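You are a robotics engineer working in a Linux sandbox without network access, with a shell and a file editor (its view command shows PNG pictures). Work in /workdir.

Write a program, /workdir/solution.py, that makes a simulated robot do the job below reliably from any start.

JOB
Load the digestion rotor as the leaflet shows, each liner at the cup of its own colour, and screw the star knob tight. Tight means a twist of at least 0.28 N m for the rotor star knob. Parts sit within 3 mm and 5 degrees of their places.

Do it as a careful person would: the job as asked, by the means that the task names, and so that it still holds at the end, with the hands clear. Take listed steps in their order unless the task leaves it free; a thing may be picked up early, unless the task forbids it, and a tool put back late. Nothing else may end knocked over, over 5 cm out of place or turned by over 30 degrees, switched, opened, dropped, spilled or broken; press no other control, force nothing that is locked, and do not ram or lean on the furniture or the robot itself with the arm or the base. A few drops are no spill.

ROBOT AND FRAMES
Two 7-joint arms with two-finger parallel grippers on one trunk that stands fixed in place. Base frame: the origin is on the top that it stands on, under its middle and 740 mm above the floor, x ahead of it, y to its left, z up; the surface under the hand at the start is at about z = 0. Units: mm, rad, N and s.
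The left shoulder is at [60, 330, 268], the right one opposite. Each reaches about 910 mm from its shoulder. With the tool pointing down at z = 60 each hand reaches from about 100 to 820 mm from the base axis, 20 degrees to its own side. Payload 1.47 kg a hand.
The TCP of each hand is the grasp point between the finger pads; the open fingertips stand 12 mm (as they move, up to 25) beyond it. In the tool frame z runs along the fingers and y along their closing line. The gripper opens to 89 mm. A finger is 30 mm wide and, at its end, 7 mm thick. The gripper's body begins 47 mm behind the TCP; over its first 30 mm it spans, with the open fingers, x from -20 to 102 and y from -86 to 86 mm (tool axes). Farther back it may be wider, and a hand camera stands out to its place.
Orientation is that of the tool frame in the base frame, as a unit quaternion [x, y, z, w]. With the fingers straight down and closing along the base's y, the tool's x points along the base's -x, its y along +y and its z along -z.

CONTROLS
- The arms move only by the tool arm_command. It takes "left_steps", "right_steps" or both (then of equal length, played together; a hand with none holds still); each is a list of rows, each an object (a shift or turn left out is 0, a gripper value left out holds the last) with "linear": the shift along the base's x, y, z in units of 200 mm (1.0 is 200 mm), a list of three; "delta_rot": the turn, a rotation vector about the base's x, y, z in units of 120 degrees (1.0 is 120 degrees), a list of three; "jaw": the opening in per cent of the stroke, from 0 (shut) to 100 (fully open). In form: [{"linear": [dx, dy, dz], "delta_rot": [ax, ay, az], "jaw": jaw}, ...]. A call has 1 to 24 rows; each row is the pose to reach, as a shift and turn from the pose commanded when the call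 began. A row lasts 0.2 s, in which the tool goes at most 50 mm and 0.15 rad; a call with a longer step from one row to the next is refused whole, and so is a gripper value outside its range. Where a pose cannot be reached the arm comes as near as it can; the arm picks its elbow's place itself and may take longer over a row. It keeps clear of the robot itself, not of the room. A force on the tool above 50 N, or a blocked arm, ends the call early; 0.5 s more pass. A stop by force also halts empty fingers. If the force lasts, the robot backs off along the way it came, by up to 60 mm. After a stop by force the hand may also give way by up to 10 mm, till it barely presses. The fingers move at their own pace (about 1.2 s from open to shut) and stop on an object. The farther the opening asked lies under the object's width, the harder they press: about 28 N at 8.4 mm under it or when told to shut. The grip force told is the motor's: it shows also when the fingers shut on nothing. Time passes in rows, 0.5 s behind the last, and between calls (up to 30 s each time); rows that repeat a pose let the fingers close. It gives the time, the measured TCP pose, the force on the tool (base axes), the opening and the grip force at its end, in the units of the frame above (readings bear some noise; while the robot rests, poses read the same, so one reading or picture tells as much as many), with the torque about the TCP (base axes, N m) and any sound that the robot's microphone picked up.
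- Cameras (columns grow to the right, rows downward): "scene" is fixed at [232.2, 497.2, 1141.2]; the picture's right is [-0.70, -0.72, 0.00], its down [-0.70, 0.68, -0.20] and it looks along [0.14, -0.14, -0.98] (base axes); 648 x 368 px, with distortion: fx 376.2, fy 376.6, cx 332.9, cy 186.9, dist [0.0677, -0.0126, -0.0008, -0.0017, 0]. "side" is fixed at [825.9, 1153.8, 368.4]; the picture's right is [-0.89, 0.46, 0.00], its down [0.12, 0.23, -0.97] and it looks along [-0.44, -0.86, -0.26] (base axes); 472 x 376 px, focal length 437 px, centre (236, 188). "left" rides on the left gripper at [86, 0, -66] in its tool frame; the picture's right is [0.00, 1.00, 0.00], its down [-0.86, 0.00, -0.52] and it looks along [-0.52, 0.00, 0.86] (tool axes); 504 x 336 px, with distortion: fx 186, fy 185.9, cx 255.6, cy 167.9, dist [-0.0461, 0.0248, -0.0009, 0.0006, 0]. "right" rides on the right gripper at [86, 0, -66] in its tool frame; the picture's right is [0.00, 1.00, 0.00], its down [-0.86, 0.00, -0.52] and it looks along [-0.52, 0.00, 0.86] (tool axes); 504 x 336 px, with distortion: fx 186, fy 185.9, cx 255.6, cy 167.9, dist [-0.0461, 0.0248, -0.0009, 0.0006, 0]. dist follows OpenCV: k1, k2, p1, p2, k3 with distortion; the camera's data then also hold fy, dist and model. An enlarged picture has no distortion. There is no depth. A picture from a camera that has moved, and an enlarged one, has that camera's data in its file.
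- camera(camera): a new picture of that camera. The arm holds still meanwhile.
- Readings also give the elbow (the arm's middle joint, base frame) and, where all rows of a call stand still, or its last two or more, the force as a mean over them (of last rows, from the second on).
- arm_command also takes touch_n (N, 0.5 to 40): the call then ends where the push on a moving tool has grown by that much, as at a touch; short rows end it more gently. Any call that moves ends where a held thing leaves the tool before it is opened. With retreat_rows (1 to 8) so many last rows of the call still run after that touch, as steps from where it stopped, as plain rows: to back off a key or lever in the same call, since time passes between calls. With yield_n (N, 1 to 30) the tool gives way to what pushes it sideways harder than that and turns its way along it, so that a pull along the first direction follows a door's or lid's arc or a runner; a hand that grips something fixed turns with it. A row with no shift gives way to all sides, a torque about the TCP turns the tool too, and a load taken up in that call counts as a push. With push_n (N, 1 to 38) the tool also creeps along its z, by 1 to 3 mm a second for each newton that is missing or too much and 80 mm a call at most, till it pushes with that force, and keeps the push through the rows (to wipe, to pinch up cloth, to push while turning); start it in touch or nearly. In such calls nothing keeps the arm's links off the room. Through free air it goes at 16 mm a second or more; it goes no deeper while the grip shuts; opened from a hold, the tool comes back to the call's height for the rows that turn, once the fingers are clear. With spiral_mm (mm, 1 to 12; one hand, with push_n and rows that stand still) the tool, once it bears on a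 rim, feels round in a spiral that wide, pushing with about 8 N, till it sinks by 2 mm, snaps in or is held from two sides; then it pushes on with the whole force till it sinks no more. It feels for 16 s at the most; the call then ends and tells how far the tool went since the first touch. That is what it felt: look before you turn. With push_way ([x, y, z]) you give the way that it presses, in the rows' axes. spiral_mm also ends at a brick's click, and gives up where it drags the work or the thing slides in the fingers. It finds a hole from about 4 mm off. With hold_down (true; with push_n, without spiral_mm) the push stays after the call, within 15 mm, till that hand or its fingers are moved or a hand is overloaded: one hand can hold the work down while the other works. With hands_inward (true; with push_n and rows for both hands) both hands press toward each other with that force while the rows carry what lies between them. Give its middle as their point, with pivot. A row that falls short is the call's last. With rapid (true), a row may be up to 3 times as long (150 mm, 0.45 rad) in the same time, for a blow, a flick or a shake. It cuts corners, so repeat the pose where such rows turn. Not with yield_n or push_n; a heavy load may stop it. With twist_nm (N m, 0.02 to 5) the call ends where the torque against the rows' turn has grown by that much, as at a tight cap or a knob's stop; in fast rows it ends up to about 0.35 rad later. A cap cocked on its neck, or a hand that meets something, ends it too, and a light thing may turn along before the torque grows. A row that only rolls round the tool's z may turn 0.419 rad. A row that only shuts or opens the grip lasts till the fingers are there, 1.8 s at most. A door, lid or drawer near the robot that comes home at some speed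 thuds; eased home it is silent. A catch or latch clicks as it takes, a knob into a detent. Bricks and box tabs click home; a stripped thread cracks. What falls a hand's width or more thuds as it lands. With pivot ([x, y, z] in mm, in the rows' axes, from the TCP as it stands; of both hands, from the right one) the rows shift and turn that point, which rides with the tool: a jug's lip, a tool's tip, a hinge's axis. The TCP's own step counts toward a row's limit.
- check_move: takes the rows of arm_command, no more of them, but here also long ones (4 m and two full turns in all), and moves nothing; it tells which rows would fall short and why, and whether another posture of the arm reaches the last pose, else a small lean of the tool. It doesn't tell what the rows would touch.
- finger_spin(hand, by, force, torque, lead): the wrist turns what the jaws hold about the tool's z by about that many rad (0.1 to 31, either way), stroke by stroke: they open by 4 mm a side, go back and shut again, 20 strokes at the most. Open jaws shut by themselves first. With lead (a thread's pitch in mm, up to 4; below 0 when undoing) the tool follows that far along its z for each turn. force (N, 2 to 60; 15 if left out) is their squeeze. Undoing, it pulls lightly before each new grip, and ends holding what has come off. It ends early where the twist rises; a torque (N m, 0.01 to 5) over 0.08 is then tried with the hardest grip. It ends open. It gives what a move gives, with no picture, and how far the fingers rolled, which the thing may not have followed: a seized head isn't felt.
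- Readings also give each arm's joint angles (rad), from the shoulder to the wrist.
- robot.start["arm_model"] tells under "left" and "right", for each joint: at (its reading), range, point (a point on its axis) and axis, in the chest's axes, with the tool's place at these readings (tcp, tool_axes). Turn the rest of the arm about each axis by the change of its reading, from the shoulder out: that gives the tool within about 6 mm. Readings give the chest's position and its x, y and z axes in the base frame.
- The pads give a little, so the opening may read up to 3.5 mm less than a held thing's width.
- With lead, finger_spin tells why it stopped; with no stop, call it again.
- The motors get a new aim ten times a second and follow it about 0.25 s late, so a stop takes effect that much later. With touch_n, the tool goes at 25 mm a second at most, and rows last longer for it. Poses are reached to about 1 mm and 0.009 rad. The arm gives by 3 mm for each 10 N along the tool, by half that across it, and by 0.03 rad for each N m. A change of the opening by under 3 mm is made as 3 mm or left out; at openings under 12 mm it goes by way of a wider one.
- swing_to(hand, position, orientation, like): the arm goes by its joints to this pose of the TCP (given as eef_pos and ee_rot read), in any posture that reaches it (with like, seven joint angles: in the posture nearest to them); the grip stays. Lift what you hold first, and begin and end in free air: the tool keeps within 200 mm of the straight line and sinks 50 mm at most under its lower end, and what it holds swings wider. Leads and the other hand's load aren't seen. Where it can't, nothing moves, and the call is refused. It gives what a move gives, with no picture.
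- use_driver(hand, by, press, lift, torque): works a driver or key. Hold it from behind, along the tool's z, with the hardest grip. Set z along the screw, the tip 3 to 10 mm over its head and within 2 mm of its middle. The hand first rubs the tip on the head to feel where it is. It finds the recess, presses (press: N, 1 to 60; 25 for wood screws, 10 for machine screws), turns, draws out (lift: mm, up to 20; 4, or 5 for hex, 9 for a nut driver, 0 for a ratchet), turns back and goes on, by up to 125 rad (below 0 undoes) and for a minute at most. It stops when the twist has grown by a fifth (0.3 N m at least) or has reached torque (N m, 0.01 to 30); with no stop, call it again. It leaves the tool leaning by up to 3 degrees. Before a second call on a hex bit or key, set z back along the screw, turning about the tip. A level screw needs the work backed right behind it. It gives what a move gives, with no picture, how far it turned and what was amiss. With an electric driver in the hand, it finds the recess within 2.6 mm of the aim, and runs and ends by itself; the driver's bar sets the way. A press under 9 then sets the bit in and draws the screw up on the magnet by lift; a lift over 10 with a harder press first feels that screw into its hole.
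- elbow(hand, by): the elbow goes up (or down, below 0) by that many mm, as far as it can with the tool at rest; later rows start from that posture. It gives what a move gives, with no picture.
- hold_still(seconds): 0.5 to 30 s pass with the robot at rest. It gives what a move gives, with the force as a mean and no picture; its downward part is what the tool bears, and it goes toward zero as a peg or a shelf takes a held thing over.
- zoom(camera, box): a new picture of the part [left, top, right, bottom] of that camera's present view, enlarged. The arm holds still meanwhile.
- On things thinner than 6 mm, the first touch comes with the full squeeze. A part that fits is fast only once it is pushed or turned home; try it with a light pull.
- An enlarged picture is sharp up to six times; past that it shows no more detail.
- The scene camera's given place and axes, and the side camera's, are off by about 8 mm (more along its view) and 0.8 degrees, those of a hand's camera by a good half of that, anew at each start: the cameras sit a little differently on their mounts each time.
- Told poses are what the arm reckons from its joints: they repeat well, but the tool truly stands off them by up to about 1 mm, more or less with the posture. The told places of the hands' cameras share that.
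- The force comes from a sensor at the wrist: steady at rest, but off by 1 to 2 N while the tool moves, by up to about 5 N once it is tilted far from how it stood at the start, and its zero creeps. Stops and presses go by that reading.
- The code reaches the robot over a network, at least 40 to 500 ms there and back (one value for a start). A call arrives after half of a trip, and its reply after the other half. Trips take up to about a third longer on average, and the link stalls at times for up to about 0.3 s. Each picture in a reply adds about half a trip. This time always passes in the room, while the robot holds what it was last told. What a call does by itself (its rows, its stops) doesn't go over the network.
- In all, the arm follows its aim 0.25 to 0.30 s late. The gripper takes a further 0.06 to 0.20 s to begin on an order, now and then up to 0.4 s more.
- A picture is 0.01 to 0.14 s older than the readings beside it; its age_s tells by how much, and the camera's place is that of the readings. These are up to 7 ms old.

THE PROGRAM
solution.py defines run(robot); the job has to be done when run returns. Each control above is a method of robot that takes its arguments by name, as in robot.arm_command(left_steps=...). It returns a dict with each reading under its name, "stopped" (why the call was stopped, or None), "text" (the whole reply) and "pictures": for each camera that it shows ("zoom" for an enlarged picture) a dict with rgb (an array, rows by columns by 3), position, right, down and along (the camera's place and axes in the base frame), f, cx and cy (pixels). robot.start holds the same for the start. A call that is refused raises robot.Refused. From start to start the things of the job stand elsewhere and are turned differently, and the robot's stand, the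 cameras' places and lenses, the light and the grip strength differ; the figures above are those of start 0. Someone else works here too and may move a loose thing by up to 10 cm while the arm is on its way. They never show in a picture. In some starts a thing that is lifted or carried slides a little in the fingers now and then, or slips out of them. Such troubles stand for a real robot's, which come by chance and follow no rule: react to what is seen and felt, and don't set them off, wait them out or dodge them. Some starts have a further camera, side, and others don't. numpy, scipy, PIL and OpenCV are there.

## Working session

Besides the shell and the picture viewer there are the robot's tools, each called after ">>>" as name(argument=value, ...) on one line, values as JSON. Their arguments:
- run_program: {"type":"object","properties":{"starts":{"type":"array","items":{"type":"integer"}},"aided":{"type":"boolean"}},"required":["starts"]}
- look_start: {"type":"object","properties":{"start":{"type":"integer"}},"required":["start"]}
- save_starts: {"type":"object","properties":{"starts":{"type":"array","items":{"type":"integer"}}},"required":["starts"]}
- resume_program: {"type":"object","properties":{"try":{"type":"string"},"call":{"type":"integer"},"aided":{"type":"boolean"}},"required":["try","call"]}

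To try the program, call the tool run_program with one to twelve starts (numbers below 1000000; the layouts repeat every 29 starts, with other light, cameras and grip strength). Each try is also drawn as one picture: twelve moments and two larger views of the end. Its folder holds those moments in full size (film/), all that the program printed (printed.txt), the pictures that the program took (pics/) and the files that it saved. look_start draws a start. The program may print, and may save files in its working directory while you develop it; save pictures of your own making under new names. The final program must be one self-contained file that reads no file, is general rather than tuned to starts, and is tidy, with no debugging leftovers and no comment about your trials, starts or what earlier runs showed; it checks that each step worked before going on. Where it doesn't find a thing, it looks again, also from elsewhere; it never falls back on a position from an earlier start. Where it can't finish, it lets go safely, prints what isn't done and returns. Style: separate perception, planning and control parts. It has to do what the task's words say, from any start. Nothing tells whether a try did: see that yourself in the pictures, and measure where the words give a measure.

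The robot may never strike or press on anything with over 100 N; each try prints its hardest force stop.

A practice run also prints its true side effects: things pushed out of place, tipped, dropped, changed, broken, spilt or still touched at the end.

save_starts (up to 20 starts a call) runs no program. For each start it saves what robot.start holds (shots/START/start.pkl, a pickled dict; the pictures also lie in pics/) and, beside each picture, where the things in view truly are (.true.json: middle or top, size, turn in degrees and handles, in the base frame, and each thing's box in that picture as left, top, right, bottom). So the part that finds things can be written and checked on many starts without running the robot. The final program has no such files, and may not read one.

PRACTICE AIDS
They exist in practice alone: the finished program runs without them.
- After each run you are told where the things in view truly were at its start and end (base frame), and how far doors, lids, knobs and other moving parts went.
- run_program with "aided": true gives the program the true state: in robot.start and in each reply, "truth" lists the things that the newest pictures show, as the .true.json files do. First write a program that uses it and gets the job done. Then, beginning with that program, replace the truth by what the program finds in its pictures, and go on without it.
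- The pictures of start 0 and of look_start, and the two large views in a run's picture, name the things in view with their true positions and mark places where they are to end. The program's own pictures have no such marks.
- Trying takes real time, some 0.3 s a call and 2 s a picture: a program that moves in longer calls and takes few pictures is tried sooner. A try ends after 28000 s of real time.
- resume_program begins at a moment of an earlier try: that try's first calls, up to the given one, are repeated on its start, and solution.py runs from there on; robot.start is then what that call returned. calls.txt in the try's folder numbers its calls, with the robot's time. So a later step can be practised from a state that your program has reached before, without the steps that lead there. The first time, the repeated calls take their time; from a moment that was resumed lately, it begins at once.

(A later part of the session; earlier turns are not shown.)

```bash
cd /workdir && cat src/e_planning.py
```

```text
# ======================================================================================
# Planning
# ======================================================================================

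DOWN = np.diag([1.0, -1.0, -1.0])   # the tool with its fingers straight down and its camera toward +x
FULL_GAP = 88.8
OVER_PARTS = 122.0                  # a height that clears every part standing on the table
OVER_ROTOR = SPINDLE_TOP + 15
MOST_ROLL = 2.4                     # of the wrist, either way from having the camera outward
PICK_SPARE, RELEASE_SPARE = 14.0, 9.0   # by how much the fingers open wider than a part
KNOB_STEP = KNOB.period / 2             # grips this far apart each have one pad on a lobe and one across two
LEANS = (0, 10, -10, 20, -20, 30, -30, 40)  # degrees
ANY_TURN, QUARTER_TURNS = np.arange(36) * np.pi / 18, np.arange(4) * np.pi / 2
MOST_LEAN = np.radians(77)


@dataclass(frozen=True)
class Grip:
    """Where a kind of part is gripped: from above when it stands, across its body when it has fallen."""
    width: float
    depths: tuple     # of the fingertips under the part's top: a deep, secure one, then any that needs less room
    girth: float      # the width of its body
    stations: tuple   # heights in the part at which its body may be gripped, the best first


GRIPS = {SLEEVE: Grip(40.0, (44.0, 18.0), 40.0, (42, 56, 28, 70, 14, 80, 4)),
         LINER: Grip(32.0, (42.0, 17.0), 32.0, (66, 82, 52, 96, 36, 20, 6)),
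         LID: Grip(18.0, (13.0,), 36.0, (10.5,)),
         CROSS: Grip(48.0, (18.0,), 48.0, (23,)),
         KNOB: Grip(42.0, (17.0,), 42.0, (12,))}


# ---- The shapes of the robot and the room ---------------------------------------------

def tool_turn(yaw, lean=0.0):
    """The tool with its camera toward `yaw` and its fingertips leaning away from the camera."""
    return turn(yaw) @ DOWN @ spin([0.0, -lean, 0.0])


def fingertip(gap):
    """How far the fingertips stand beyond the TCP."""
    return np.sqrt(59 ** 2 - (gap / 2 - 7.5) ** 2) - 34


def box_skin(step, *ranges):
    """Points on the faces of a box."""
    axes = [np.linspace(low, high, max(int(np.ceil((high - low) / step)), 1) + 1) for low, high in ranges]
    points = np.array(list(itertools.product(*axes)))
    return points[np.any(np.isclose(points[..., None], np.array(ranges)), axis=(1, 2))]


@lru_cache
def hand_skin(gap):
    """Points on the hand and its camera, in the tool frame."""
    tip, inner = fingertip(gap), gap / 2
    link_y, link_z = 52 + 0.39 * gap, -39 - 0.31 * gap
    finger = np.vstack([box_skin(11, (-16, 16), (inner, inner + 7), (tip - 9, tip)),
                        box_skin(11, (-16, 16), (inner, inner + 14), (tip - 40, tip - 9)),
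                        *(box_skin(16, (-16, 16), (y - 8, y), (z - 20, z))
                          for y, z in np.linspace((inner + 17, tip - 42), (link_y, link_z), 4))])
    return np.vstack([finger, finger * [1, -1, 1],
                      box_skin(14, (-27, 27), (-51, 51), (-70, -47)), box_skin(19, (-37, 37), (-51, 51), (-155, -70)),
                      box_skin(12, (-55, -37), (-17, 17), (-120, -84)), box_skin(14, (75, 108), (-14, 14), (-100, -64)),
                      box_skin(14, (50, 75), (-14, 14), (-125, -90))])


def fingers(tool, gap):
    """The fingers as a thing that hides others from the hand's camera."""
    tip = fingertip(gap)
    pads = [(x, side * (gap / 2 + 6), 7.0, tip - 40, tip + 1) for x in (-11, 0, 11) for side in (-1, 1)]
    links = [(x, side * (gap / 2 + y), 14.0, -70, tip - z)
             for x in (-6, 6) for side in (-1, 1) for y, z in ((13, 30), (30, 50))]
    return Thing(Kind("fingers", tuple(pads + links)), tool)


def rod(start, end, radius):
    axis = np.asarray(end, float) - start
    length = np.linalg.norm(axis)
    return Thing(Kind("rod", ((0, 0, radius, -0.6 * radius, length + 0.6 * radius),)),
                 Pose(np.asarray(start, float), turn_between(UP, axis / length)))


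MAST = [Thing(Kind("mast", ((0, 0, 47.0, 0, 87.0),) + tuple((x, y, 18.0, 85.0, 106.0) for x in range(-105, 57, 20)
                                                            for y in (-12, 12))), Pose.standing(0, 0)),
        rod((-5, 0, 105), (-190, 0, 815), 19.0)]


@dataclass
class Room:
    """What is in an arm's way: things, the leaflet (known to within `doubt`) and the walls behind and beside it."""
    things: list
    leaflet: Pose
    doubt: float = 0.0

    def without(self, *things):
        return replace(self, things=[thing for thing in self.things if thing not in things])

    def cleared(self, spot, *kinds):
        """The room without the things of these kinds that stand at a spot."""
        return self.without(*(thing for thing in self.things
                              if thing.kind in kinds and level_distance(thing.pose.p, spot) < 10))

    def behind_leaflet(self, points):
        """The distance of points from the leaflet and the walls."""
        across, back, up = np.moveaxis((points - self.leaflet.p) @ self.leaflet.R, -1, 0)
        stand = np.maximum(np.maximum(np.abs(across) - LEAFLET_WIDTH / 2, up - LEAFLET_LENGTH * np.cos(LEAFLET_LEAN)),
                           up * np.sin(LEAFLET_LEAN) - back * np.cos(LEAFLET_LEAN))
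        return np.min([stand, WALL_BEHIND_LEAFLET - back, WALL_LEFT_OF_LEAFLET + across], axis=0) - self.doubt

    def distance(self, points, horizon=120.0):
        """The distance of points from the nearest obstacle, exact up to `horizon`."""
        distance = self.behind_leaflet(points)
        for thing in self.things:
            centre, radius = thing.ball
            near = ((points - centre) ** 2).sum(-1) < (radius + horizon) ** 2
            distance[near] = np.minimum(distance[near], distance_to(thing, points[near]))
        return distance

    def in_front(self, points, eye):
        """Whether points can be seen from `eye` past the leaflet."""
        return self.behind_leaflet(np.linspace(points, eye, 16)).min(0) > -self.doubt

    def could_stand(self, spots):
        """Whether a part's middle could be over these spots of the table."""
        return self.distance(spots * [1, 1, 0] + 6 * UP, 30.0) > 8


class Linkage:
    """An arm in the posture that keeps its elbow up, in the upright plane through its wrist."""
    FOREARM_KINK = 0.222
    WRIST_SPAN = 144.0, 636.0   # least and greatest distance from the shoulder
    COLUMN_RADIUS = 68.0        # the robot keeps its hand out of a column this wide,
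    FOOT = 11.0, 96.0           # which at the foot reaches farther ahead by this much, up to this height
    KEEP_OUT = 62.0             # and it keeps its two arms this far apart

    def __init__(self, model, chest):
        joints, tool = chest.place(model["point"]), chest.place(model["tcp"])
        self.shoulder = joints[1]
        self.upper, self.fore = np.linalg.norm(joints[3] - joints[1]), np.linalg.norm(joints[5] - joints[3])
        self.back = (tool - joints[5]) @ chest.R @ model["tool_axes"][2]
        self.aside = np.sqrt(np.sum((tool - joints[5]) ** 2) - self.back ** 2)
        self.sense = np.sign(model["axis"][0][2])

    def posture(self, p, R):
        """For tool poses: the arm's bends (shoulder, elbow, wrist, behind the tool), and its slack in mm."""
        along = R[..., 2]
        hub = p - self.back * along
        forearm = toward(heading(hub - self.shoulder))
        for _ in range(3):
            outward = unit(forearm - along * (forearm * along).sum(-1, keepdims=True))
            wrist = hub - self.aside * outward
            ray = wrist - self.shoulder
            span, radius, level = np.linalg.norm(ray, axis=-1), level_distance(ray, 0), toward(heading(ray))
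            cosine = (self.upper ** 2 + span ** 2 - self.fore ** 2) / (2 * self.upper * span)
            rise = (np.arctan2(ray[..., 2], radius) + np.arccos(np.clip(cosine, -1, 1)))[..., None]
            elbow = self.shoulder + self.upper * (level * np.cos(rise) + UP * np.sin(rise))
            drop = np.arcsin(unit(wrist - elbow)[..., 2:]) - self.FOREARM_KINK
            forearm = level * np.cos(drop) + UP * np.sin(drop)
        bend = -(along * (UP * np.cos(drop) - level * np.sin(drop))).sum(-1)
        roll = np.arccos(np.clip((R[..., 0] * outward).sum(-1), -1, 1))
        slack = np.min([span - self.WRIST_SPAN[0], self.WRIST_SPAN[1] - span,
                        level_distance(hub, self.shoulder) - self.aside - 45,
                        200 * (bend - 0.25), 200 * (MOST_ROLL - roll), 200 * (2.9 - np.abs(heading(ray)))], axis=0)
        return np.stack([np.broadcast_to(self.shoulder, p.shape), elbow, wrist, hub], axis=-2), slack

    def roll(self, tool):
        return wrap(heading(tool.R[:, 0]) - heading(tool.p - self.shoulder))

    def rough_joints(self, tool, joints):
        """Joint angles that lead to this posture, with the wrist rolled the short way from where `joints` have it."""
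        roll = joints[6] + wrap(-self.sense * self.roll(tool) - joints[6])
        return np.array([self.sense * heading(tool.p - self.shoulder), 0.0, 0.0, 2.0, 0.0, 1.3, roll])

    def shape(self, tool, elbow=None, spare=KEEP_OUT):
        """The whole arm as things, thicker by `spare`."""
        shoulder, planned, wrist, hub = self.posture(tool.p, tool.R)[0]
        elbow = planned if elbow is None else elbow
        links = [(shoulder * [1, 1, 0] + 28 * UP, shoulder, 52.0), (shoulder, elbow, 65.0), (elbow, wrist, 65.0),
                 (wrist, hub, 55.0), (hub, tool.p, 55.0), (*tool.place([[0, -60, -60], [0, 60, -60]]), 45.0),
                 (*tool.place([[0, 0, -95], [85, 0, -85]]), 38.0)]
        return [rod(start, end, radius + spare) for start, end, radius in links]

    def margins(self, room, tools, skin):
        """For each tool pose, how far the arm and `skin` keep from the room and the table; and the arm's slack.

        The fingertips may come down to the table.
        """
        p, R = stacked(tools)
        bends, slack = self.posture(p, R)
        links = np.concatenate([bends, (p - 155 * R[..., 2])[:, None]], axis=1)
        links = np.linspace(links[:, :-1], links[:, 1:], 8, axis=2)
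        arm = (np.minimum(room.distance(links), links[..., 2]) - np.array([60, 58, 48, 45])[:, None]).min((1, 2))
        points = skin @ R.transpose(0, 2, 1) + p[:, None]
        column = np.hypot(level_distance(points, self.shoulder), np.maximum(points[..., 2] - self.shoulder[2], 0))
        foot = np.maximum(level_distance(points, self.shoulder + [self.FOOT[0], 0, 0]) - self.COLUMN_RADIUS,
                          points[..., 2] - self.FOOT[1])
        hand = np.min([room.distance(points, 45.0), column - self.COLUMN_RADIUS, foot], axis=(0, 2))
        return np.min([arm, hand, points[:, skin[:, 2] < -25, 2].min(1)], axis=0), slack


# ---- Where to grip, and where to look from --------------------------------------------

def grip_pose(kind, yaw, lean, depth, cornered=1.0):
    """The tool in a part's own frame, gripping it. A leaning pad takes the part more or less near its lower corner."""
    R, aside = tool_turn(yaw, lean), 18 * lean * cornered
    contact = np.array([aside, 0.0, fingertip(GRIPS[kind].width)])
    corner_drop = (16 - abs(aside)) * np.sin(abs(lean))
    return Pose((kind.height - depth + corner_drop) * UP - R @ contact, R)


def best_descents(arm, room, tools, gap, rise, penalties=0.0):
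    """Tool poses that the hand can come straight down to from `rise` above: (worth, pose), best first."""
    p, R = stacked(tools)
    slack = np.min([arm.posture(p + height * UP, R)[1] for height in np.linspace(0, rise, 4)], axis=0)
    ranked = []
    for tool, spare, penalty in zip(tools, slack, np.broadcast_to(penalties, len(tools))):
        if spare > 0:
            heights = np.linspace(0, rise, int(rise / 35) + 2)
            margin = arm.margins(room, [tool.raised(height) for height in heights], hand_skin(gap))[0].min()
            if margin > 1:
                worth = np.interp(margin, (1, 3.5, 5, 14), (-15, 0, 5, 14)) + np.interp(spare, (0, 6, 30), (-6, 0.6, 3))
                ranked.append((worth - 1.5 * abs(arm.roll(tool)) - penalty, tool))
    return sorted(ranked, key=lambda item: -item[0])


def pick_poses(arm, room, part, lean, depth, rise=OVER_PARTS):
    """Tool poses with this lean that grip a standing part from above: (worth, pose), best first."""
    yaws = KNOB_STEP * (np.arange(10) + 0.5) if part.kind is KNOB else np.arange(24) * np.pi / 12
    upright = Pose.standing(*part.pose.p, yaw=part.pose.yaw)
    corners = [1.0] if abs(lean) < 0.3 else [1.0, 0.55, 0.1] if part.kind.long else [1.0, 0.55]
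    grips = list(itertools.product(yaws, corners))
    tools = [upright @ grip_pose(part.kind, yaw, lean, depth, cornered) for yaw, cornered in grips]
    penalties = [6 * (1 - cornered) for _, cornered in grips]
    return best_descents(arm, room.without(part), tools, GRIPS[part.kind].width + PICK_SPARE, rise, penalties)


def put_poses(arm, room, hold, gap, place, turns, rise, view=None):
    """Tool poses that set a held part (at `hold` in the tool frame) at `place`, the camera toward `view` if given."""
    tools = [place @ Pose.standing(0, 0, yaw=yaw) @ hold.inverse() for yaw in turns]
    askew = 0.0 if view is None else np.abs(wrap(np.array([tool.yaw for tool in tools]) - view))
    return best_descents(arm, room, tools, gap, rise, 6 * np.maximum(askew - 1.3, 0))


def held_by(tool, part):
    """A part in the frame of a tool that grips it."""
    return carried(tool.inverse(), [part])[0].facing(-UP)


def rests_of(held, gap):
    """Ways to leave a held part on the table at the origin, the most upright first: (the part's tilt, tool pose)."""
    for tilt in np.radians((0, 90) if held.kind.long else range(0, 121, 12)):
        for side in (1, -1):
            R = spin([0.0, side * tilt, 0.0]) @ turn(np.pi / 2 - heading(held.pose.R[1]))
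            part = Thing(held.kind, Pose(np.zeros(3), R))
            tool = part.pose @ held.pose.inverse()
            skin = hand_skin(gap)
            lowest = min(part.lowest, (tool.place(skin)[:, 2] - np.where(skin[:, 2] < -25, 6.0, 1.0)).min())
            if -tool.R[2, 2] > np.cos(MOST_LEAN) and part.lowest - lowest < (0.1 if held.kind.long else 8.0):
                yield tilt, tool.raised(-lowest)
                break


def within_reach(arm, rest, spots):
    """Whether the arm can set a part down in this way at some of the spots."""
    turns = np.array([turn(yaw) for yaw in ANY_TURN[::2]])
    p = np.array(spots)[:, None] + turns @ rest.p
    R = np.broadcast_to(turns @ rest.R, p.shape + (3,))
    return (np.minimum(arm.posture(p, R)[1], arm.posture(p + OVER_PARTS * UP, R)[1]) > 5).sum() > 6


def body_grips(part):
    """Tool poses that grip a fallen part across its body with the closing line level, each with a penalty."""
    grip, axis = GRIPS[part.kind], part.pose.R[:, 2]
    yaws = heading(axis) + np.array([0, np.pi]) if np.sin(part.pose.tilt) > 0.1 else np.arange(12) * np.pi / 6
    for yaw, lean, station, bite in itertools.product(yaws, np.radians(range(-60, 46, 15)), grip.stations, (13.5, 7.5)):
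        contact, R = part.pose.place(station * UP), tool_turn(yaw, lean)
        drop = min(bite, contact[2] - 2.5)   # of the pads' lowest corner under the contact
        aside = (16 - 0.75 * drop) * np.clip(lean / 0.8, -1, 1)
        behind = (drop - (16 - abs(aside)) * np.sin(abs(lean))) / np.cos(lean)
        tool = Pose(contact - R @ [aside, 0.0, fingertip(grip.girth) - behind], R)
        yield tool, 4 * lean ** 2 + grip.stations.index(station) + 3 * (bite < 10)


def righting_poses(arm, room, part, spare, spots):
    """Grips on a fallen part as (worth, pose), best first. The more upright it can be left at the spots, the better."""
    girth, ranked = GRIPS[part.kind].girth, []
    tools, penalties = zip(*body_grips(part))
    for worth, tool in best_descents(arm, room.without(part), tools, girth + spare, OVER_PARTS, penalties):
        if distance_to(part, tool.place(hand_skin(girth + 6))).min() > 1.5:
            rests = ((tilt, rest) for tilt, rest in rests_of(held_by(tool, part), girth + RELEASE_SPARE)
                     if within_reach(arm, rest, spots))
            ranked += [(worth - 25 * tilt - 6 * (1 + rest.R[2, 2]), tool) for tilt, rest in itertools.islice(rests, 1)]
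    return sorted(ranked, key=lambda item: -item[0])


def free_turns(arm, room, tool):
    """How far the hand on the knob can turn back and on, as whole numbers of steps (back first)."""
    limits = []
    for way in (1, -1):
        tools = [Pose(tool.p, turn(way * half * KNOB_STEP / 2) @ tool.R) for half in range(1, 17)]
        margin, slack = arm.margins(room, tools, hand_skin(GRIPS[KNOB].width + PICK_SPARE))
        limits.append(way * (int(np.argmin(np.append((margin > 6) & (slack > 0), False))) // 2))
    return limits


# ---- Ways through the air -------------------------------------------------------------

def polar(arm, tool):
    """A tool pose as heading, radius, height, roll and tilt (two numbers) about the arm's column."""
    angle, roll = heading(tool.p - arm.shoulder), arm.roll(tool)
    tilt = Rotation.from_matrix(turn(-angle - roll) @ tool.R @ DOWN).as_rotvec()
    return np.array([angle, level_distance(tool.p, arm.shoulder), tool.p[2], roll, *tilt])


def from_polar(arm, x):
    return Pose(arm.shoulder * [1, 1, 0] + x[1] * toward(x[0]) + x[2] * UP, turn(x[0] + x[3]) @ spin(x[4:]) @ DOWN)


def polar_leg(arm, start, end):
    """Tool poses a row apart from one polar pose to another."""
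    change = end - start
    length = np.linalg.norm([change[0] * max(start[1], end[1]), change[1], change[2]])
    angle = abs(change[0] + change[3]) + np.linalg.norm(change[4:])
    count = int(np.ceil(max(length / 40, angle / 0.135)))
    return [from_polar(arm, start + change * step / count) for step in range(1, count + 1)]


def detours(a, b):
    """Lists of stops that lead from one polar pose to another, the plainest first."""
    def by_way_of(radii, lift, slant=0.0):
        stops = [a + slant * (b - a), b + slant * (a - b)]
        for stop, radius in zip(stops, radii):
            stop[1:3] = radius, max(a[2], b[2]) + lift
        return [a, *stops, b]

    yield [a, b]
    for lift, bulge, slant in sorted(itertools.product((0, 40, 90, 160), (0, 70, -70, 150, -150), (0.0, 0.25)),
                                     key=lambda detour: detour[0] + abs(detour[1]) + 100 * detour[2]):
        yield by_way_of((a[1] + bulge, b[1] + bulge), lift, slant)
    for lift, radius in itertools.product((0, 70, 150), (min(a[1], b[1]), 350, 230)):
        yield by_way_of((radius, radius), lift)


def plan_way(arm, room, start, goal, skin, roll=None):
    """Legs of tool poses from start to goal that keep clear of the room, or None."""
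    a, b = polar(arm, start), polar(arm, goal)
    if roll is not None:
        a[3] = roll + wrap(a[3] - roll)
    margins, slacks = arm.margins(room, [start, goal], skin)
    best, best_cost = None, np.inf
    for stops in detours(a, b):
        legs = [leg for leg in (polar_leg(arm, *pair) for pair in zip(stops, stops[1:])) if leg]
        tools = [tool for leg in legs for tool in leg]
        if not tools:
            return []
        if arm.posture(*stacked(tools))[1].min() < min(*slacks, 0) - 5:
            continue
        margin = arm.margins(room, tools, skin)[0]
        gone = np.array([[np.linalg.norm(tool.p - end.p) for end in (start, goal)] for tool in tools])
        wanted = np.minimum((margins - 2 + 0.15 * gone).min(1), 22.0)
        cost = np.maximum(wanted - margin, 0).max()
        if cost < best_cost and margin.min() > min(*margins, 10.0) - 3:
            best, best_cost = legs, cost
        if best_cost == 0:
            break
    return best


def parking_poses(arm, room, work):
    """Poses for an idle arm that it can swing to from the last spot of the work, the farthest from them all first."""
    angles = np.radians(np.arange(-160, 161, 10))
    home = np.abs(angles - heading(work[-1] - arm.shoulder)).argmin()
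    found = []
    for radius, height in ((190, 550), (260, 470), (260, 550), (330, 470), (330, 550), (450, 420), (450, 500)):
        tools = [from_polar(arm, np.array([angle, radius, height, 0, 0, 0, 0])) for angle in angles]
        margin, slack = arm.margins(room, tools, hand_skin(FULL_GAP))
        free = (margin > 20) & (slack > 0)
        for i, tool in enumerate(tools):
            if free[min(i, home):max(i, home) + 1].all():
                bends = np.vstack([arm.posture(tool.p, tool.R)[0][1:], tool.place([100, 0, 0])])
                distances = level_distance(bends[:, None], work).min(1)
                apart = min(distances.min() + 0.2 * distances.mean(), 650)
                found.append((apart + 0.2 * height - 0.1 * radius - 2 * abs(angles[i] - angles[home]), tool))
    return [tool for _, tool in sorted(found, key=lambda item: -item[0])]


def viewing_pose(arm, room, spot, height, roll, skin):
    """A free pose with this roll, as nearly at `height` over the spot as may be; or None."""
    angle, radius = heading(spot - arm.shoulder), level_distance(spot, arm.shoulder)
    changes = sorted(itertools.product((0, 40, -40, 90, -90, -160, -240), (0, 50, 100)), key=lambda c: abs(c[0]) + c[1])
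    for outward, upward in changes:
        tool = from_polar(arm, np.array([angle, radius + outward, height + upward, roll, 0, 0, 0]))
        margin, slack = arm.margins(room, [tool], skin)
        if margin[0] > 20 and slack[0] > 0:
            return tool
    return None
```

```bash
cd /workdir && cat src/g_control.py; ls runs/045_start153; cat runs/045_start153/calls.txt; cat runs/045_start153/printed.txt; cat lg.sh; cat devlib.py; cat t_seq.py
```

```text
# ======================================================================================
# Control
# ======================================================================================

class Trouble(Exception):
    """A step went otherwise than planned; after a new look it may be tried again."""


def straight(start, goal, step=40.0):
    """Tool poses a row apart along a straight line."""
    shift, rotation = goal.p - start.p, Rotation.from_matrix(goal.R @ start.R.T).as_rotvec()
    count = int(np.ceil(max(np.linalg.norm(shift) / step, np.linalg.norm(rotation) / 0.12, 1)))
    return [Pose(start.p + shift * i / count, spin(rotation * i / count) @ start.R) for i in range(1, count + 1)]


class Hand:
    """One arm with its gripper and camera."""
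    ROWS_IN_A_CALL = 22

    def __init__(self, robot, side):
        self.robot, self.side, self.reading = robot, side, robot.start
        chest = Pose(np.array(self.reading["chest position"]), np.array(self.reading["chest axes"]).T)
        self.arm = Linkage(self.reading["arm_model"][side], chest)
        self.mount = np.zeros(6)
        self.lens = Picture(self.reading["pictures"][side], self.mount)
        self.camera_in_tool = self.tool.inverse() @ self.lens.told
        self.calibrated = False
        self.wary = False  # after bumping into something, it moves slowly and stops at a touch
        self.balked = []   # tool poses that the arm turned out not to reach
        self.held = None   # the part in the fingers, with its pose in the tool frame
        self.width = 0.0   # of what the fingers last closed on

    # ---- Readings

    def read(self, name):
        return np.asarray(self.reading[f"{self.side}_{name}"], float)

    @property
    def tool(self):
        return Pose(self.read("eef_pos"), Rotation.from_quat(self.read("ee_rot")).as_matrix())

    @property
    def gap(self):
        return float(self.read("finger_gap"))

    @property
    def load(self):
        """The held part, in the base frame."""
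        return replace(self.held, pose=self.tool @ self.held.pose)

    def shape(self, spare=Linkage.KEEP_OUT):
        return self.arm.shape(self.tool, self.read("elbow"), spare)

    def skin(self):
        """Points on the hand and on what it holds, which may slide down a little, in the tool frame."""
        skin = hand_skin(round(self.gap))
        if self.held is None:
            return skin
        return np.vstack([skin, thing_skin(self.held), thing_skin(self.held) + [0, 0, 15]])

    @property
    def grips(self):
        """Whether the fingers press on something as wide as what they were to close on."""
        return -5.0 < self.gap - self.width < 3.0 and self.read("finger_force") > 5

    # ---- Pictures

    def picture(self):
        return Picture(self.robot.camera(camera=self.side)["pictures"][self.side], self.mount)

    def close_up(self, points):
        """An enlarged picture that holds these points."""
        view = copy(self.lens)
        view.told = self.tool @ self.camera_in_tool
        pixels = np.clip(view.project(points), 0, view.size)
        size = view.size * np.clip(((np.ptp(pixels, axis=0) + 8) / view.size).max(), 1 / 6, 1)
        corner = np.clip((pixels.min(0) + pixels.max(0) - size) / 2, 0, view.size - size)
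        box = [int(round(edge)) for edge in (*corner, *(corner + size))]
        return Picture(self.robot.zoom(camera=self.side, box=box)["pictures"]["zoom"], self.mount)

    # ---- Moves

    def rows(self, tools):
        now = self.tool
        return [{"linear": ((tool.p - now.p) / 200).tolist(),
                 "delta_rot": (Rotation.from_matrix(tool.R @ now.R.T).as_rotvec() / np.radians(120)).tolist()}
                for tool in tools]

    def call(self, method, **arguments):
        """One order to the robot; returns why it was stopped, or None."""
        try:
            self.reading = getattr(self.robot, method)(**arguments)
        except self.robot.Refused as refusal:
            raise Trouble(f"the robot refused a move: {refusal}")
        return self.reading["stopped"]

    def command(self, rows, **options):
        return self.call("arm_command", **{f"{self.side}_steps": rows}, **options)

    def play(self, tools, **options):
        """Goes through tool poses, a row each; returns why it was stopped, or None."""
        calls = -(-len(tools) // self.ROWS_IN_A_CALL)
        for indices in np.array_split(np.arange(len(tools)), calls):
            stopped = self.command(self.rows([tools[i] for i in indices]), **options)
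            if stopped:
                return stopped
            if not self.tool.is_near(tools[indices[-1]], 9.0, 0.1):
                log("short", self.reading["text"][:400])
                raise Trouble("the hand fell short of its goal")
        return None

    def check_way(self, goal):
        """Makes sure that the arm can go straight to a pose."""
        reply = self.robot.check_move(**{f"{self.side}_steps": self.rows(straight(self.tool, goal, 25.0))})
        if "fall short" in reply["text"]:
            log("check", reply["text"][:400])
            self.balked.append(goal)
            raise Trouble("the arm can't reach the pose")

    def check_arrival(self, goal, stopped):
        if stopped:
            self.wary |= "force" in stopped or "blocked" in stopped
            raise Trouble(f"a move was stopped: {stopped}")
        if not self.tool.is_near(goal, 4.0, 0.055):
            raise Trouble("the hand fell short of its goal")

    def follow(self, legs):
        """Goes along legs of tool poses, coming to rest at each corner."""
        tools = [tool for leg in legs for tool in leg + leg[-1:]]
        if tools:
            self.check_arrival(tools[-1], self.play(tools + tools[-1:], **({"touch_n": 15.0} if self.wary else {})))

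    def move(self, goal, step=40.0):
        self.follow([straight(self.tool, goal, step)])

    def swing(self, legs):
        """Goes along legs of tool poses by the joints, a few rows at a time."""
        for leg in legs:
            for indices in np.array_split(np.arange(len(leg)), -(-len(leg) // 7)):
                tool = leg[indices[-1]]
                stopped = self.call("swing_to", hand=self.side, position=tool.p.tolist(),
                                    orientation=Rotation.from_matrix(tool.R).as_quat().tolist(),
                                    like=self.arm.rough_joints(tool, self.read("joint angles")).tolist())
                log("swung", self.side, self.read("joint angles"), self.tool.p - tool.p)
                self.check_arrival(tool, stopped)

    def travel(self, goal, room):
        """Goes to a pose by a way that keeps clear of the room, and puts the elbow up.

        Rows give half of any turn about the column to the upper arm's own joint. Wound far, that joint flips the
        shoulder over, so wide turns go by the joints.
        """
        start, joints = self.tool, self.read("joint angles")
        legs = plan_way(self.arm, room, start, goal, self.skin(), -self.arm.sense * joints[6])
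        if legs is None:
            raise Trouble("there is no free way")
        turned = self.arm.sense * (polar(self.arm, goal)[0] - polar(self.arm, start)[0])
        if abs(joints[2] + turned / 2) > 0.95 and abs(joints[2]) < 2.0:
            self.swing(legs)
        else:
            self.follow(legs)
        tool = self.tool
        if np.linalg.norm(self.arm.posture(tool.p, tool.R)[0][1] - self.read("elbow")) > 70:
            self.call("elbow", hand=self.side, by=200)
        log("arrived", self.side, self.read("joint angles"))

    def feel_down(self, goal, edges=(), touch=4.0):
        """Goes straight down to a pose, slowly past the given tool heights; returns whether it touched."""
        heights, z = [], self.tool.p[2]
        while z > goal.p[2]:
            room_below = min([z - edge - 3.0 for edge in edges if z > edge - 2.5], default=20.0)
            z = max(z - np.clip(room_below, 1.2, 20.0), goal.p[2])
            heights.append(z)
        return bool(heights) and self.play([goal.raised(z - goal.p[2]) for z in heights], touch_n=touch) is not None

    def twist(self, angle, step=0.25, sink=0.0, axis=None, **options):
        """Turns the hand about an upright axis while it goes down by `sink`; returns why it was stopped, or None."""
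        arm = np.zeros(3) if axis is None else self.tool.p - axis
        rows = [{"linear": ((turn(turned) @ arm - arm - sink * turned / angle * UP) / 200).tolist(),
                 "delta_rot": [0.0, 0.0, turned / np.radians(120)]}
                for turned in np.linspace(0, angle, int(np.ceil(abs(angle) / step)) + 1)[1:].tolist()]
        return self.command(rows, **options) if rows else None

    def set_gap(self, gap):
        self.command([{"jaw": float(np.clip(100 * gap / FULL_GAP, 0, 100))}])

    def close_on(self, width):
        self.width = width
        self.set_gap(width - 10)
        log("gripped", self.gap, self.read("finger_force"), self.read("contact_force"))
        if not self.grips:
            raise Trouble("the fingers did not close on the part")

    def release(self):
        self.set_gap(self.width + RELEASE_SPARE)
        self.held = None


class Wrench:
    """A hand round the knob, which turns it clockwise in strokes between two limits (in knob steps from `tool`)."""

    def __init__(self, hand, tool, back, on):
        self.hand = hand
        self.tool = Pose(tool.p, turn(back * KNOB_STEP) @ tool.R)   # where the first stroke begins
        self.stroke = (back - on) * KNOB_STEP
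        self.used = 0.0    # of the present stroke
        self.sunk = 0.0    # mm of thread since the start
        self.zero = None   # the torque and force read with open fingers

    def sense(self):
        """The twist on the knob, and the force that presses it down."""
        return np.array([self.hand.read("moment")[2], self.hand.read("contact_force")[2]]) - self.zero

    def take_hold(self, needed):
        """Grips the knob with that much of the stroke still to come, going back for it if need be."""
        hand = self.hand
        if self.zero is not None and self.stroke - self.used >= needed:
            return
        hand.set_gap(GRIPS[KNOB].width + PICK_SPARE)
        back = KNOB_STEP * np.floor(self.used / KNOB_STEP + 0.1)
        if hand.twist(back, step=0.4):
            raise Trouble("the hand was stopped on its way back")
        self.used -= back
        hand.move(Pose(self.tool.p - self.sunk * UP, turn(hand.tool.yaw) @ DOWN))
        self.zero = hand.read("moment")[2], hand.read("contact_force")[2]
        hand.close_on(GRIPS[KNOB].width)

    def turn_on(self, angle, press=0.0, **options):
        """Turns the knob on, following its thread and going `press` deeper; returns why it was stopped, or None."""
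        start = self.hand.tool.yaw
        stopped = self.hand.twist(-angle, sink=angle * THREAD_PITCH / (2 * np.pi) + press, **options)
        turned = (start - self.hand.tool.yaw + 0.3) % (2 * np.pi) - 0.3
        self.used += turned
        self.sunk += turned * THREAD_PITCH / (2 * np.pi)
        if angle > 0.02: log("  turned", angle, turned, self.sunk, self.hand.tool.p - self.tool.p + self.sunk * UP, self.hand.gap, self.hand.read("contact_force"), self.hand.read("moment"), self.sense())
        return stopped

    def run(self, slowly):
        """Turns the knob on while it goes lightly; returns whether it met resistance."""
        self.take_hold(0.3)
        step = 0.11 if slowly else 0.25
        return self.turn_on(min(self.stroke - self.used, 22 * step), step=step, twist_nm=0.1) is not None

    def tighten(self, wanted):
        """Turns on in small steps until the twist is what is wanted; returns the greatest twist.

        A single reading chatters while the pads are loaded, so the twist is the mean of the last few.
        The hand bears down a little, since only the rotor's grip on the table holds against the twist.
        """
        self.take_hold(0.9)
        readings, best, pressed = [], 0.0, 0.0
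        while best < wanted and len(readings) < (45 if best > 0.15 else 30):
            press = np.clip(0.1 * (2.0 - self.sense()[1]), 0.0, min(0.5, 4.0 - pressed))
            self.turn_on(0.016, press)
            pressed += press
            readings.append(self.sense()[0])
            best = max(best, sum(readings[-7:]) / 7)
        log("  tight", best, len(readings), pressed, self.sense(), np.array(readings[-14:]))
        return best
calls.txt
film
film.png
log.txt
pics
printed.txt
solution.py
1 6.3 s arm_command
2 10.4 s arm_command
3 12.2 s arm_command
4 13.7 s arm_command
Stopped because the rotor could not be measured. Not done: sleeve at the yellow cup, sleeve at the red cup, sleeve at the green cup, sleeve at the blue cup, liner at the yellow cup, liner at the red cup, liner at the green cup, liner at the blue cup, lid at the yellow cup, lid at the red cup, lid at the green cup, lid at the blue cup, cross, knob, tightening the knob.
real 14 s, cpu 4 s, calls 4
#!/bin/bash
# the unusual lines of a try's log
grep -v -E "TRACE $|pic [0-9]|turned|measure |  off|coloured|confirm [a-z]+ 0\.[6-9]|sight rotor|elbow|arrived|swung|asked|fallen\?|gripped|parts \[|seated| put |down (True|False)|choice .* True|tight|wrench|found .* 0.00 0\.[0-5]" $1/log.txt | awk '!($2=="found" && $1<70)' | awk '!($2=="held" && $3>0.6)' | grep -v -E "pick [a-z]+ [A-Za-z]+ \[.* -?0\.  \] moved" | cut -c1-${2:-160}
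import build; build.load()
from built import *
import json,pickle,glob,os
from truth import things,start
from sheet import sheet
np.set_printoptions(precision=2,suppress=True,linewidth=170)
def kind_of(name):
    for k in (LID,SLEEVE,CROSS,KNOB,LINER):
        if name.endswith(k.name): return k
    return ROTOR if name=='digestion rotor' else None
def true_things(n):
    out=[]
    for t in things(n):
        k=kind_of(t['name'])
        if k: out.append(Thing(k,Pose.standing(*t['centre'][:2],yaw=np.radians(t['yaw']+(45 if k in (ROTOR,CROSS) else 0))),t['name'].split()[0] if k is LINER else None))
    return out
def true_leaflet(n):
    l=[x for x in things(n) if x['name']=='leaflet']
    if not l: return Pose.standing(505,255,yaw=-np.pi/2)
    a=np.radians(l[0]['yaw']); return Pose(np.array(l[0]['centre'][:2]+[0])-96.5*turn(a)[:,1],turn(a))
def draw(pic,ts,others=(),im=None):
    im=np.ascontiguousarray(pic.rgb[...,::-1]).copy() if im is None else im
    for t in ts:
        P,_=outline(pic,t,others)
        for u in pic.project(t.pose.place(P)): cv2.circle(im,(int(u[0]*8),int(u[1]*8)),5,(255,0,255),-1,cv2.LINE_AA,3)
        u=pic.project(t.pose.p); cv2.putText(im,f'{t.kind.name} {t.score:.2f} {t.colour or ""}',(int(np.clip(u[0],0,400)),int(np.clip(u[1],24,330))),0,.4,(0,255,255))
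    return im
def pic_files(d):
    calls=[int(l.split()[0]) for l in open(d+'/calls.txt') if l.split()[-1] in ('zoom','camera') and l[0].isdigit()]
    files=sorted((f[:-5] for f in os.listdir(d+'/pics') if f.endswith('.json') and not f.startswith('000') and 'true' not in f),key=lambda f:int(f.split('_')[0]))
    return dict(zip(calls,files))
def mount_of(d,side):
    import re
    r=np.zeros(6)
    for l in open(d+'/log.txt'):
        m=re.search(r'calibration %s \[(.*?)\] \[(.*?)\]'%side,l)
        if m: r=np.concatenate([np.array(m.group(1).split(),float)*1e-3,np.array(m.group(2).split(),float)])
    return r
def pic_of(d,call,side='left'):
    name=pic_files(d)[call]
    j=json.load(open(f'{d}/pics/{name}.json')); j['rgb']=cv2.imread(f'{d}/pics/{name}.png')[...,::-1].copy(); return Picture(j,mount_of(d,side))
CAM_IN_TOOL=None
def tool_of(pic,n=0,side='left'):
    s=start(n); t=Pose(np.array(s[side+'_eef_pos']),Rotation.from_quat(s[side+'_ee_rot']).as_matrix())
    return t.inverse()@Picture(s['pictures'][side]).told
from devlib import *
import built,time,sys
built.log=lambda *a:None
class Fake:
    def __init__(s,n): s.start=start(n)
def set_tool(h,tool):
    h.reading=dict(h.reading); h.reading[h.side+'_eef_pos']=tool.p; h.reading[h.side+'_ee_rot']=Rotation.from_matrix(tool.R).as_quat(); h.reading[h.side+'_elbow']=h.arm.posture(tool.p,tool.R)[0][1]
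def bench_of(n,noise=1.0):
    rng=np.random.default_rng(n)
    s=start(n)
    for k,v in s['pictures'].items(): pass
    b=Bench(Fake(n)); T=true_things(n)
    for t in T: t.pose=t.pose.shifted(np.append(rng.normal(0,noise,2),0))
    b.rotor=[t for t in T if t.kind is ROTOR][0]; b.loose=[t for t in T if t.kind is not ROTOR]; b.leaflet=true_leaflet(n); b.doubt=6; b.colours=list(HUES); b.table=[t.pose.p for t in b.loose]
    b.hands.sort(key=lambda hand: level_distance(hand.arm.shoulder, b.rotor.pose.p))
    return b
def take(b,h):
    b.hand,b.idle=sorted(b.hands,key=lambda o:o is not h)
    for k,g in enumerate(b.berths(b.idle)[:12]):
        if plan_way(b.idle.arm,b.room(h.shape()),b.idle.tool,g,b.idle.skin()) is not None: set_tool(b.idle,g); break
    else: print('NO PARK')
    if k: print('berth',k)
def way(b,goal):
    h=b.hand; w=plan_way(h.arm,b.room(),h.tool,goal,h.skin()); set_tool(h,goal); return '' if w is not None else '!NOWAY'
if __name__=='__main__':
  for n in (map(int,sys.argv[1:]) if len(sys.argv)>1 else range(29)):
    if n==24: continue
    t0=time.time(); b=bench_of(n); take(b,b.hands[0]); L=Loader(b); out=[]
    set_tool(b.hand,viewing_pose(b.hand.arm,b.room(),b.rotor.pose.p,350,0,b.hand.skin()))
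    for seat in L.seats():
        for i in range(3):
            plan=L.best_plan(seat,list(filter(seat.takes,b.loose)))
            if plan is None: out.append(f'{seat.kind.name}:NONE'); break
            if plan.hand is not b.hand: take(b,plan.hand)
            h=b.hand; h.reading[h.side+'_finger_gap']=GRIPS[seat.kind].width+14
            w=way(b,plan.tool.raised(OVER_PARTS))
            lean=round(np.degrees(np.arccos(-plan.tool.R[2,2])))
            b.loose.remove(plan.part); h.held=replace(plan.part,pose=plan.tool.inverse()@plan.part.pose); h.reading[h.side+'_finger_gap']=GRIPS[seat.kind].width
            if plan.direct:
                o=L.put_options(h,seat,h.held,plan.width)
                w+=way(b,o[0][1].raised(seat.hover-(o[0][1]@h.held.pose).p[2]))
            else:
                h.width=plan.width; tool=L.set_down_pose(); w+=way(b,tool.raised(OVER_PARTS)); b.loose.append(carried(tool,[h.held])[0])
            if h is not b.hands[0] or plan.worth<7 or w or lean>10: out.append(f'{seat.kind.name}:{"" if h is b.hands[0] else "OTHER "}{plan.worth:.0f} l{lean} z{plan.tool.p[2]:.0f}{"" if plan.direct else " relay"}{w}')
            h.held=None
            if plan.direct: b.loaded[seat]=replace(plan.part,pose=seat.pose); break
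    room=b.room(); knob=b.assembly()[Seat(KNOB)] if Seat(KNOB) in b.loaded else None
    if knob:
        room.things=[t for t in room.things if t.kind is not KNOB]; g=pick_poses(b.hand.arm,room,knob,0.,13.,70.)
        out.append(str(g and free_turns(b.hand.arm,room,g[0][1])))
    print(n,[(h.side[0],polar(h.arm,b.berths(h)[0])[:3].round(1).tolist()) for h in b.hands],out,'%.0fs'%(time.time()-t0),flush=True)
```

```bash
cd /workdir && cat runs/045_start153/log.txt; ls runs/045_start153/pics; cat dev_log.py
```

```text
  2 arrived right [-0.09 -0.63  0.17  1.57  0.12  2.19 -0.24]
  2 PRINT Stopped because the rotor could not be measured. Not done: sleeve at the yellow cup, sleeve at the red cup, sleeve at the green cup, sleeve at the blue cup, liner at the yellow cup, liner at the red cup, liner at the green cup, liner at the blue cup, lid at the yellow cup, lid at the red cup, lid at the green cup, lid at the blue cup, cross, knob, tightening the knob.
000_left.json
000_left.png
000_right.json
000_right.png
000_scene.json
000_scene.png
000_side.json
000_side.png
np.set_printoptions(precision=2, suppress=True, linewidth=200)
_N = [0]; _T = [None]
_LOG = []
def _fmt(a):
    if isinstance(a, (float, np.floating)): return "%.2f" % a
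    if isinstance(a, (list, tuple)): return "[" + " ".join(map(_fmt, a)) + "]"
    return str(a)
def log(*args):
    with open("log.txt", "a") as f: f.write(" ".join(map(_fmt, args)) + "\n")
def debug_picture(pic, ts, others, name):
    im = cv2.resize(np.ascontiguousarray(pic.rgb[..., ::-1]), None, fx=1.5, fy=1.5)
    for t in ts:
        P, _ = outline(pic, t, others)
        for u in (pic.project(t.pose.place(P)) + .5) * 1.5 - .5:
            cv2.circle(im, (int(u[0] * 8), int(u[1] * 8)), 5, (255, 0, 255), -1, cv2.LINE_AA, 3)
    _N[0] += 1
    cv2.imwrite("d%03d_%s.jpg" % (_N[0], name), im)
    log("   pic", _N[0])
_run = run
def run(robot):
    import pickle, time, builtins
    count = [0]
    class Spy:
        Refused = robot.Refused
        start = robot.start
        def __getattr__(self, name):
            def call(**k):
                count[0] += 1
                r = getattr(robot, name)(**k); _T[0] = r.get("truth")
                if r.get("stopped") or name in ("finger_spin", "elbow"): log("    [call %d %s] %s" % (count[0], name, r.get("stopped")), r["text"][:300].replace("\n", " | ") if name == "finger_spin" else "")
                return r
            return call
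    global log, print
    _log = log
    def log(*a): _log("%3d" % count[0], *a)
    def print(*a): builtins.print(*a); log("PRINT", *a)
    t0 = time.time(); c0 = time.process_time()
    try: _run(Spy())
    finally: builtins.print("real %.0f s, cpu %.0f s, calls %d" % (time.time() - t0, time.process_time() - c0, count[0]))
_find_held = find_held
def find_held(picture, part, tool, others):
    import pickle
    seen = _find_held(picture, part, tool, others)
    P = lambda pose: (pose.p, pose.R)
    pickle.dump(dict(pic={k: v for k, v in picture.__dict__.items() if k not in ("_maps", "told")}, told=P(picture.told), kind=part.kind.name, guess=P(part.pose), seen=P(seen.pose),
                     tool=P(tool), gap=2 * (others[0].kind.solids[1][1] - 6) + 4, truth=_T[0]), open("h%03d.pkl" % (_N[0] + 1), "wb"))
    return seen
```

View /workdir/runs/045_start153/film.png

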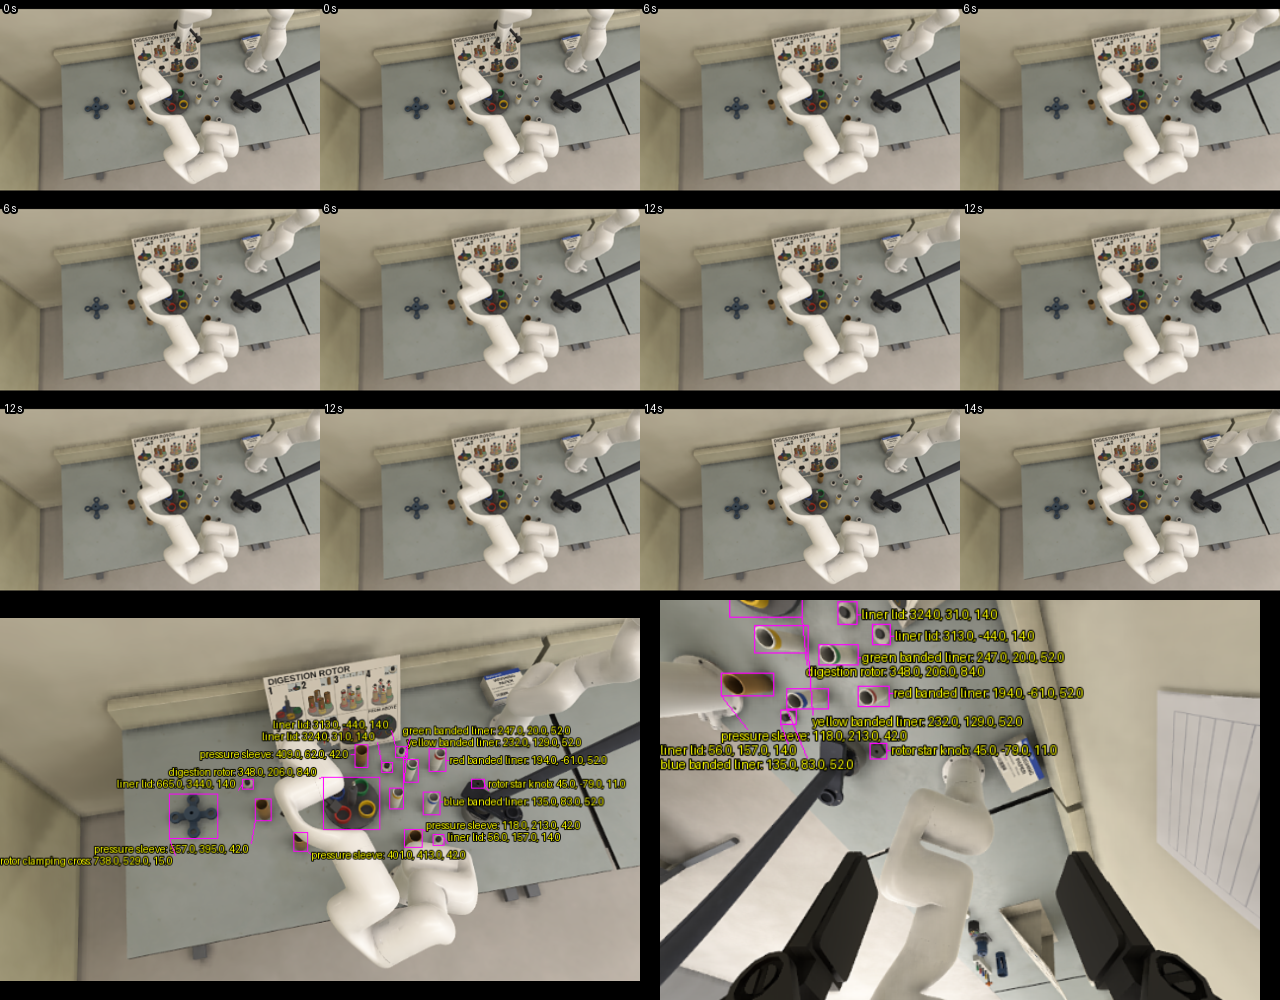

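>>> save_starts(starts=[153,152,161])

```text
shots/153: start.pkl, pics/000_scene.true.json, pics/000_right.true.json, pics/000_left.true.json, pics/000_side.true.json
shots/152: start.pkl, pics/000_scene.true.json, pics/000_right.true.json, pics/000_left.true.json, pics/000_side.true.json
shots/161: start.pkl, pics/000_scene.true.json, pics/000_right.true.json, pics/000_left.true.json, pics/000_side.true.json
```

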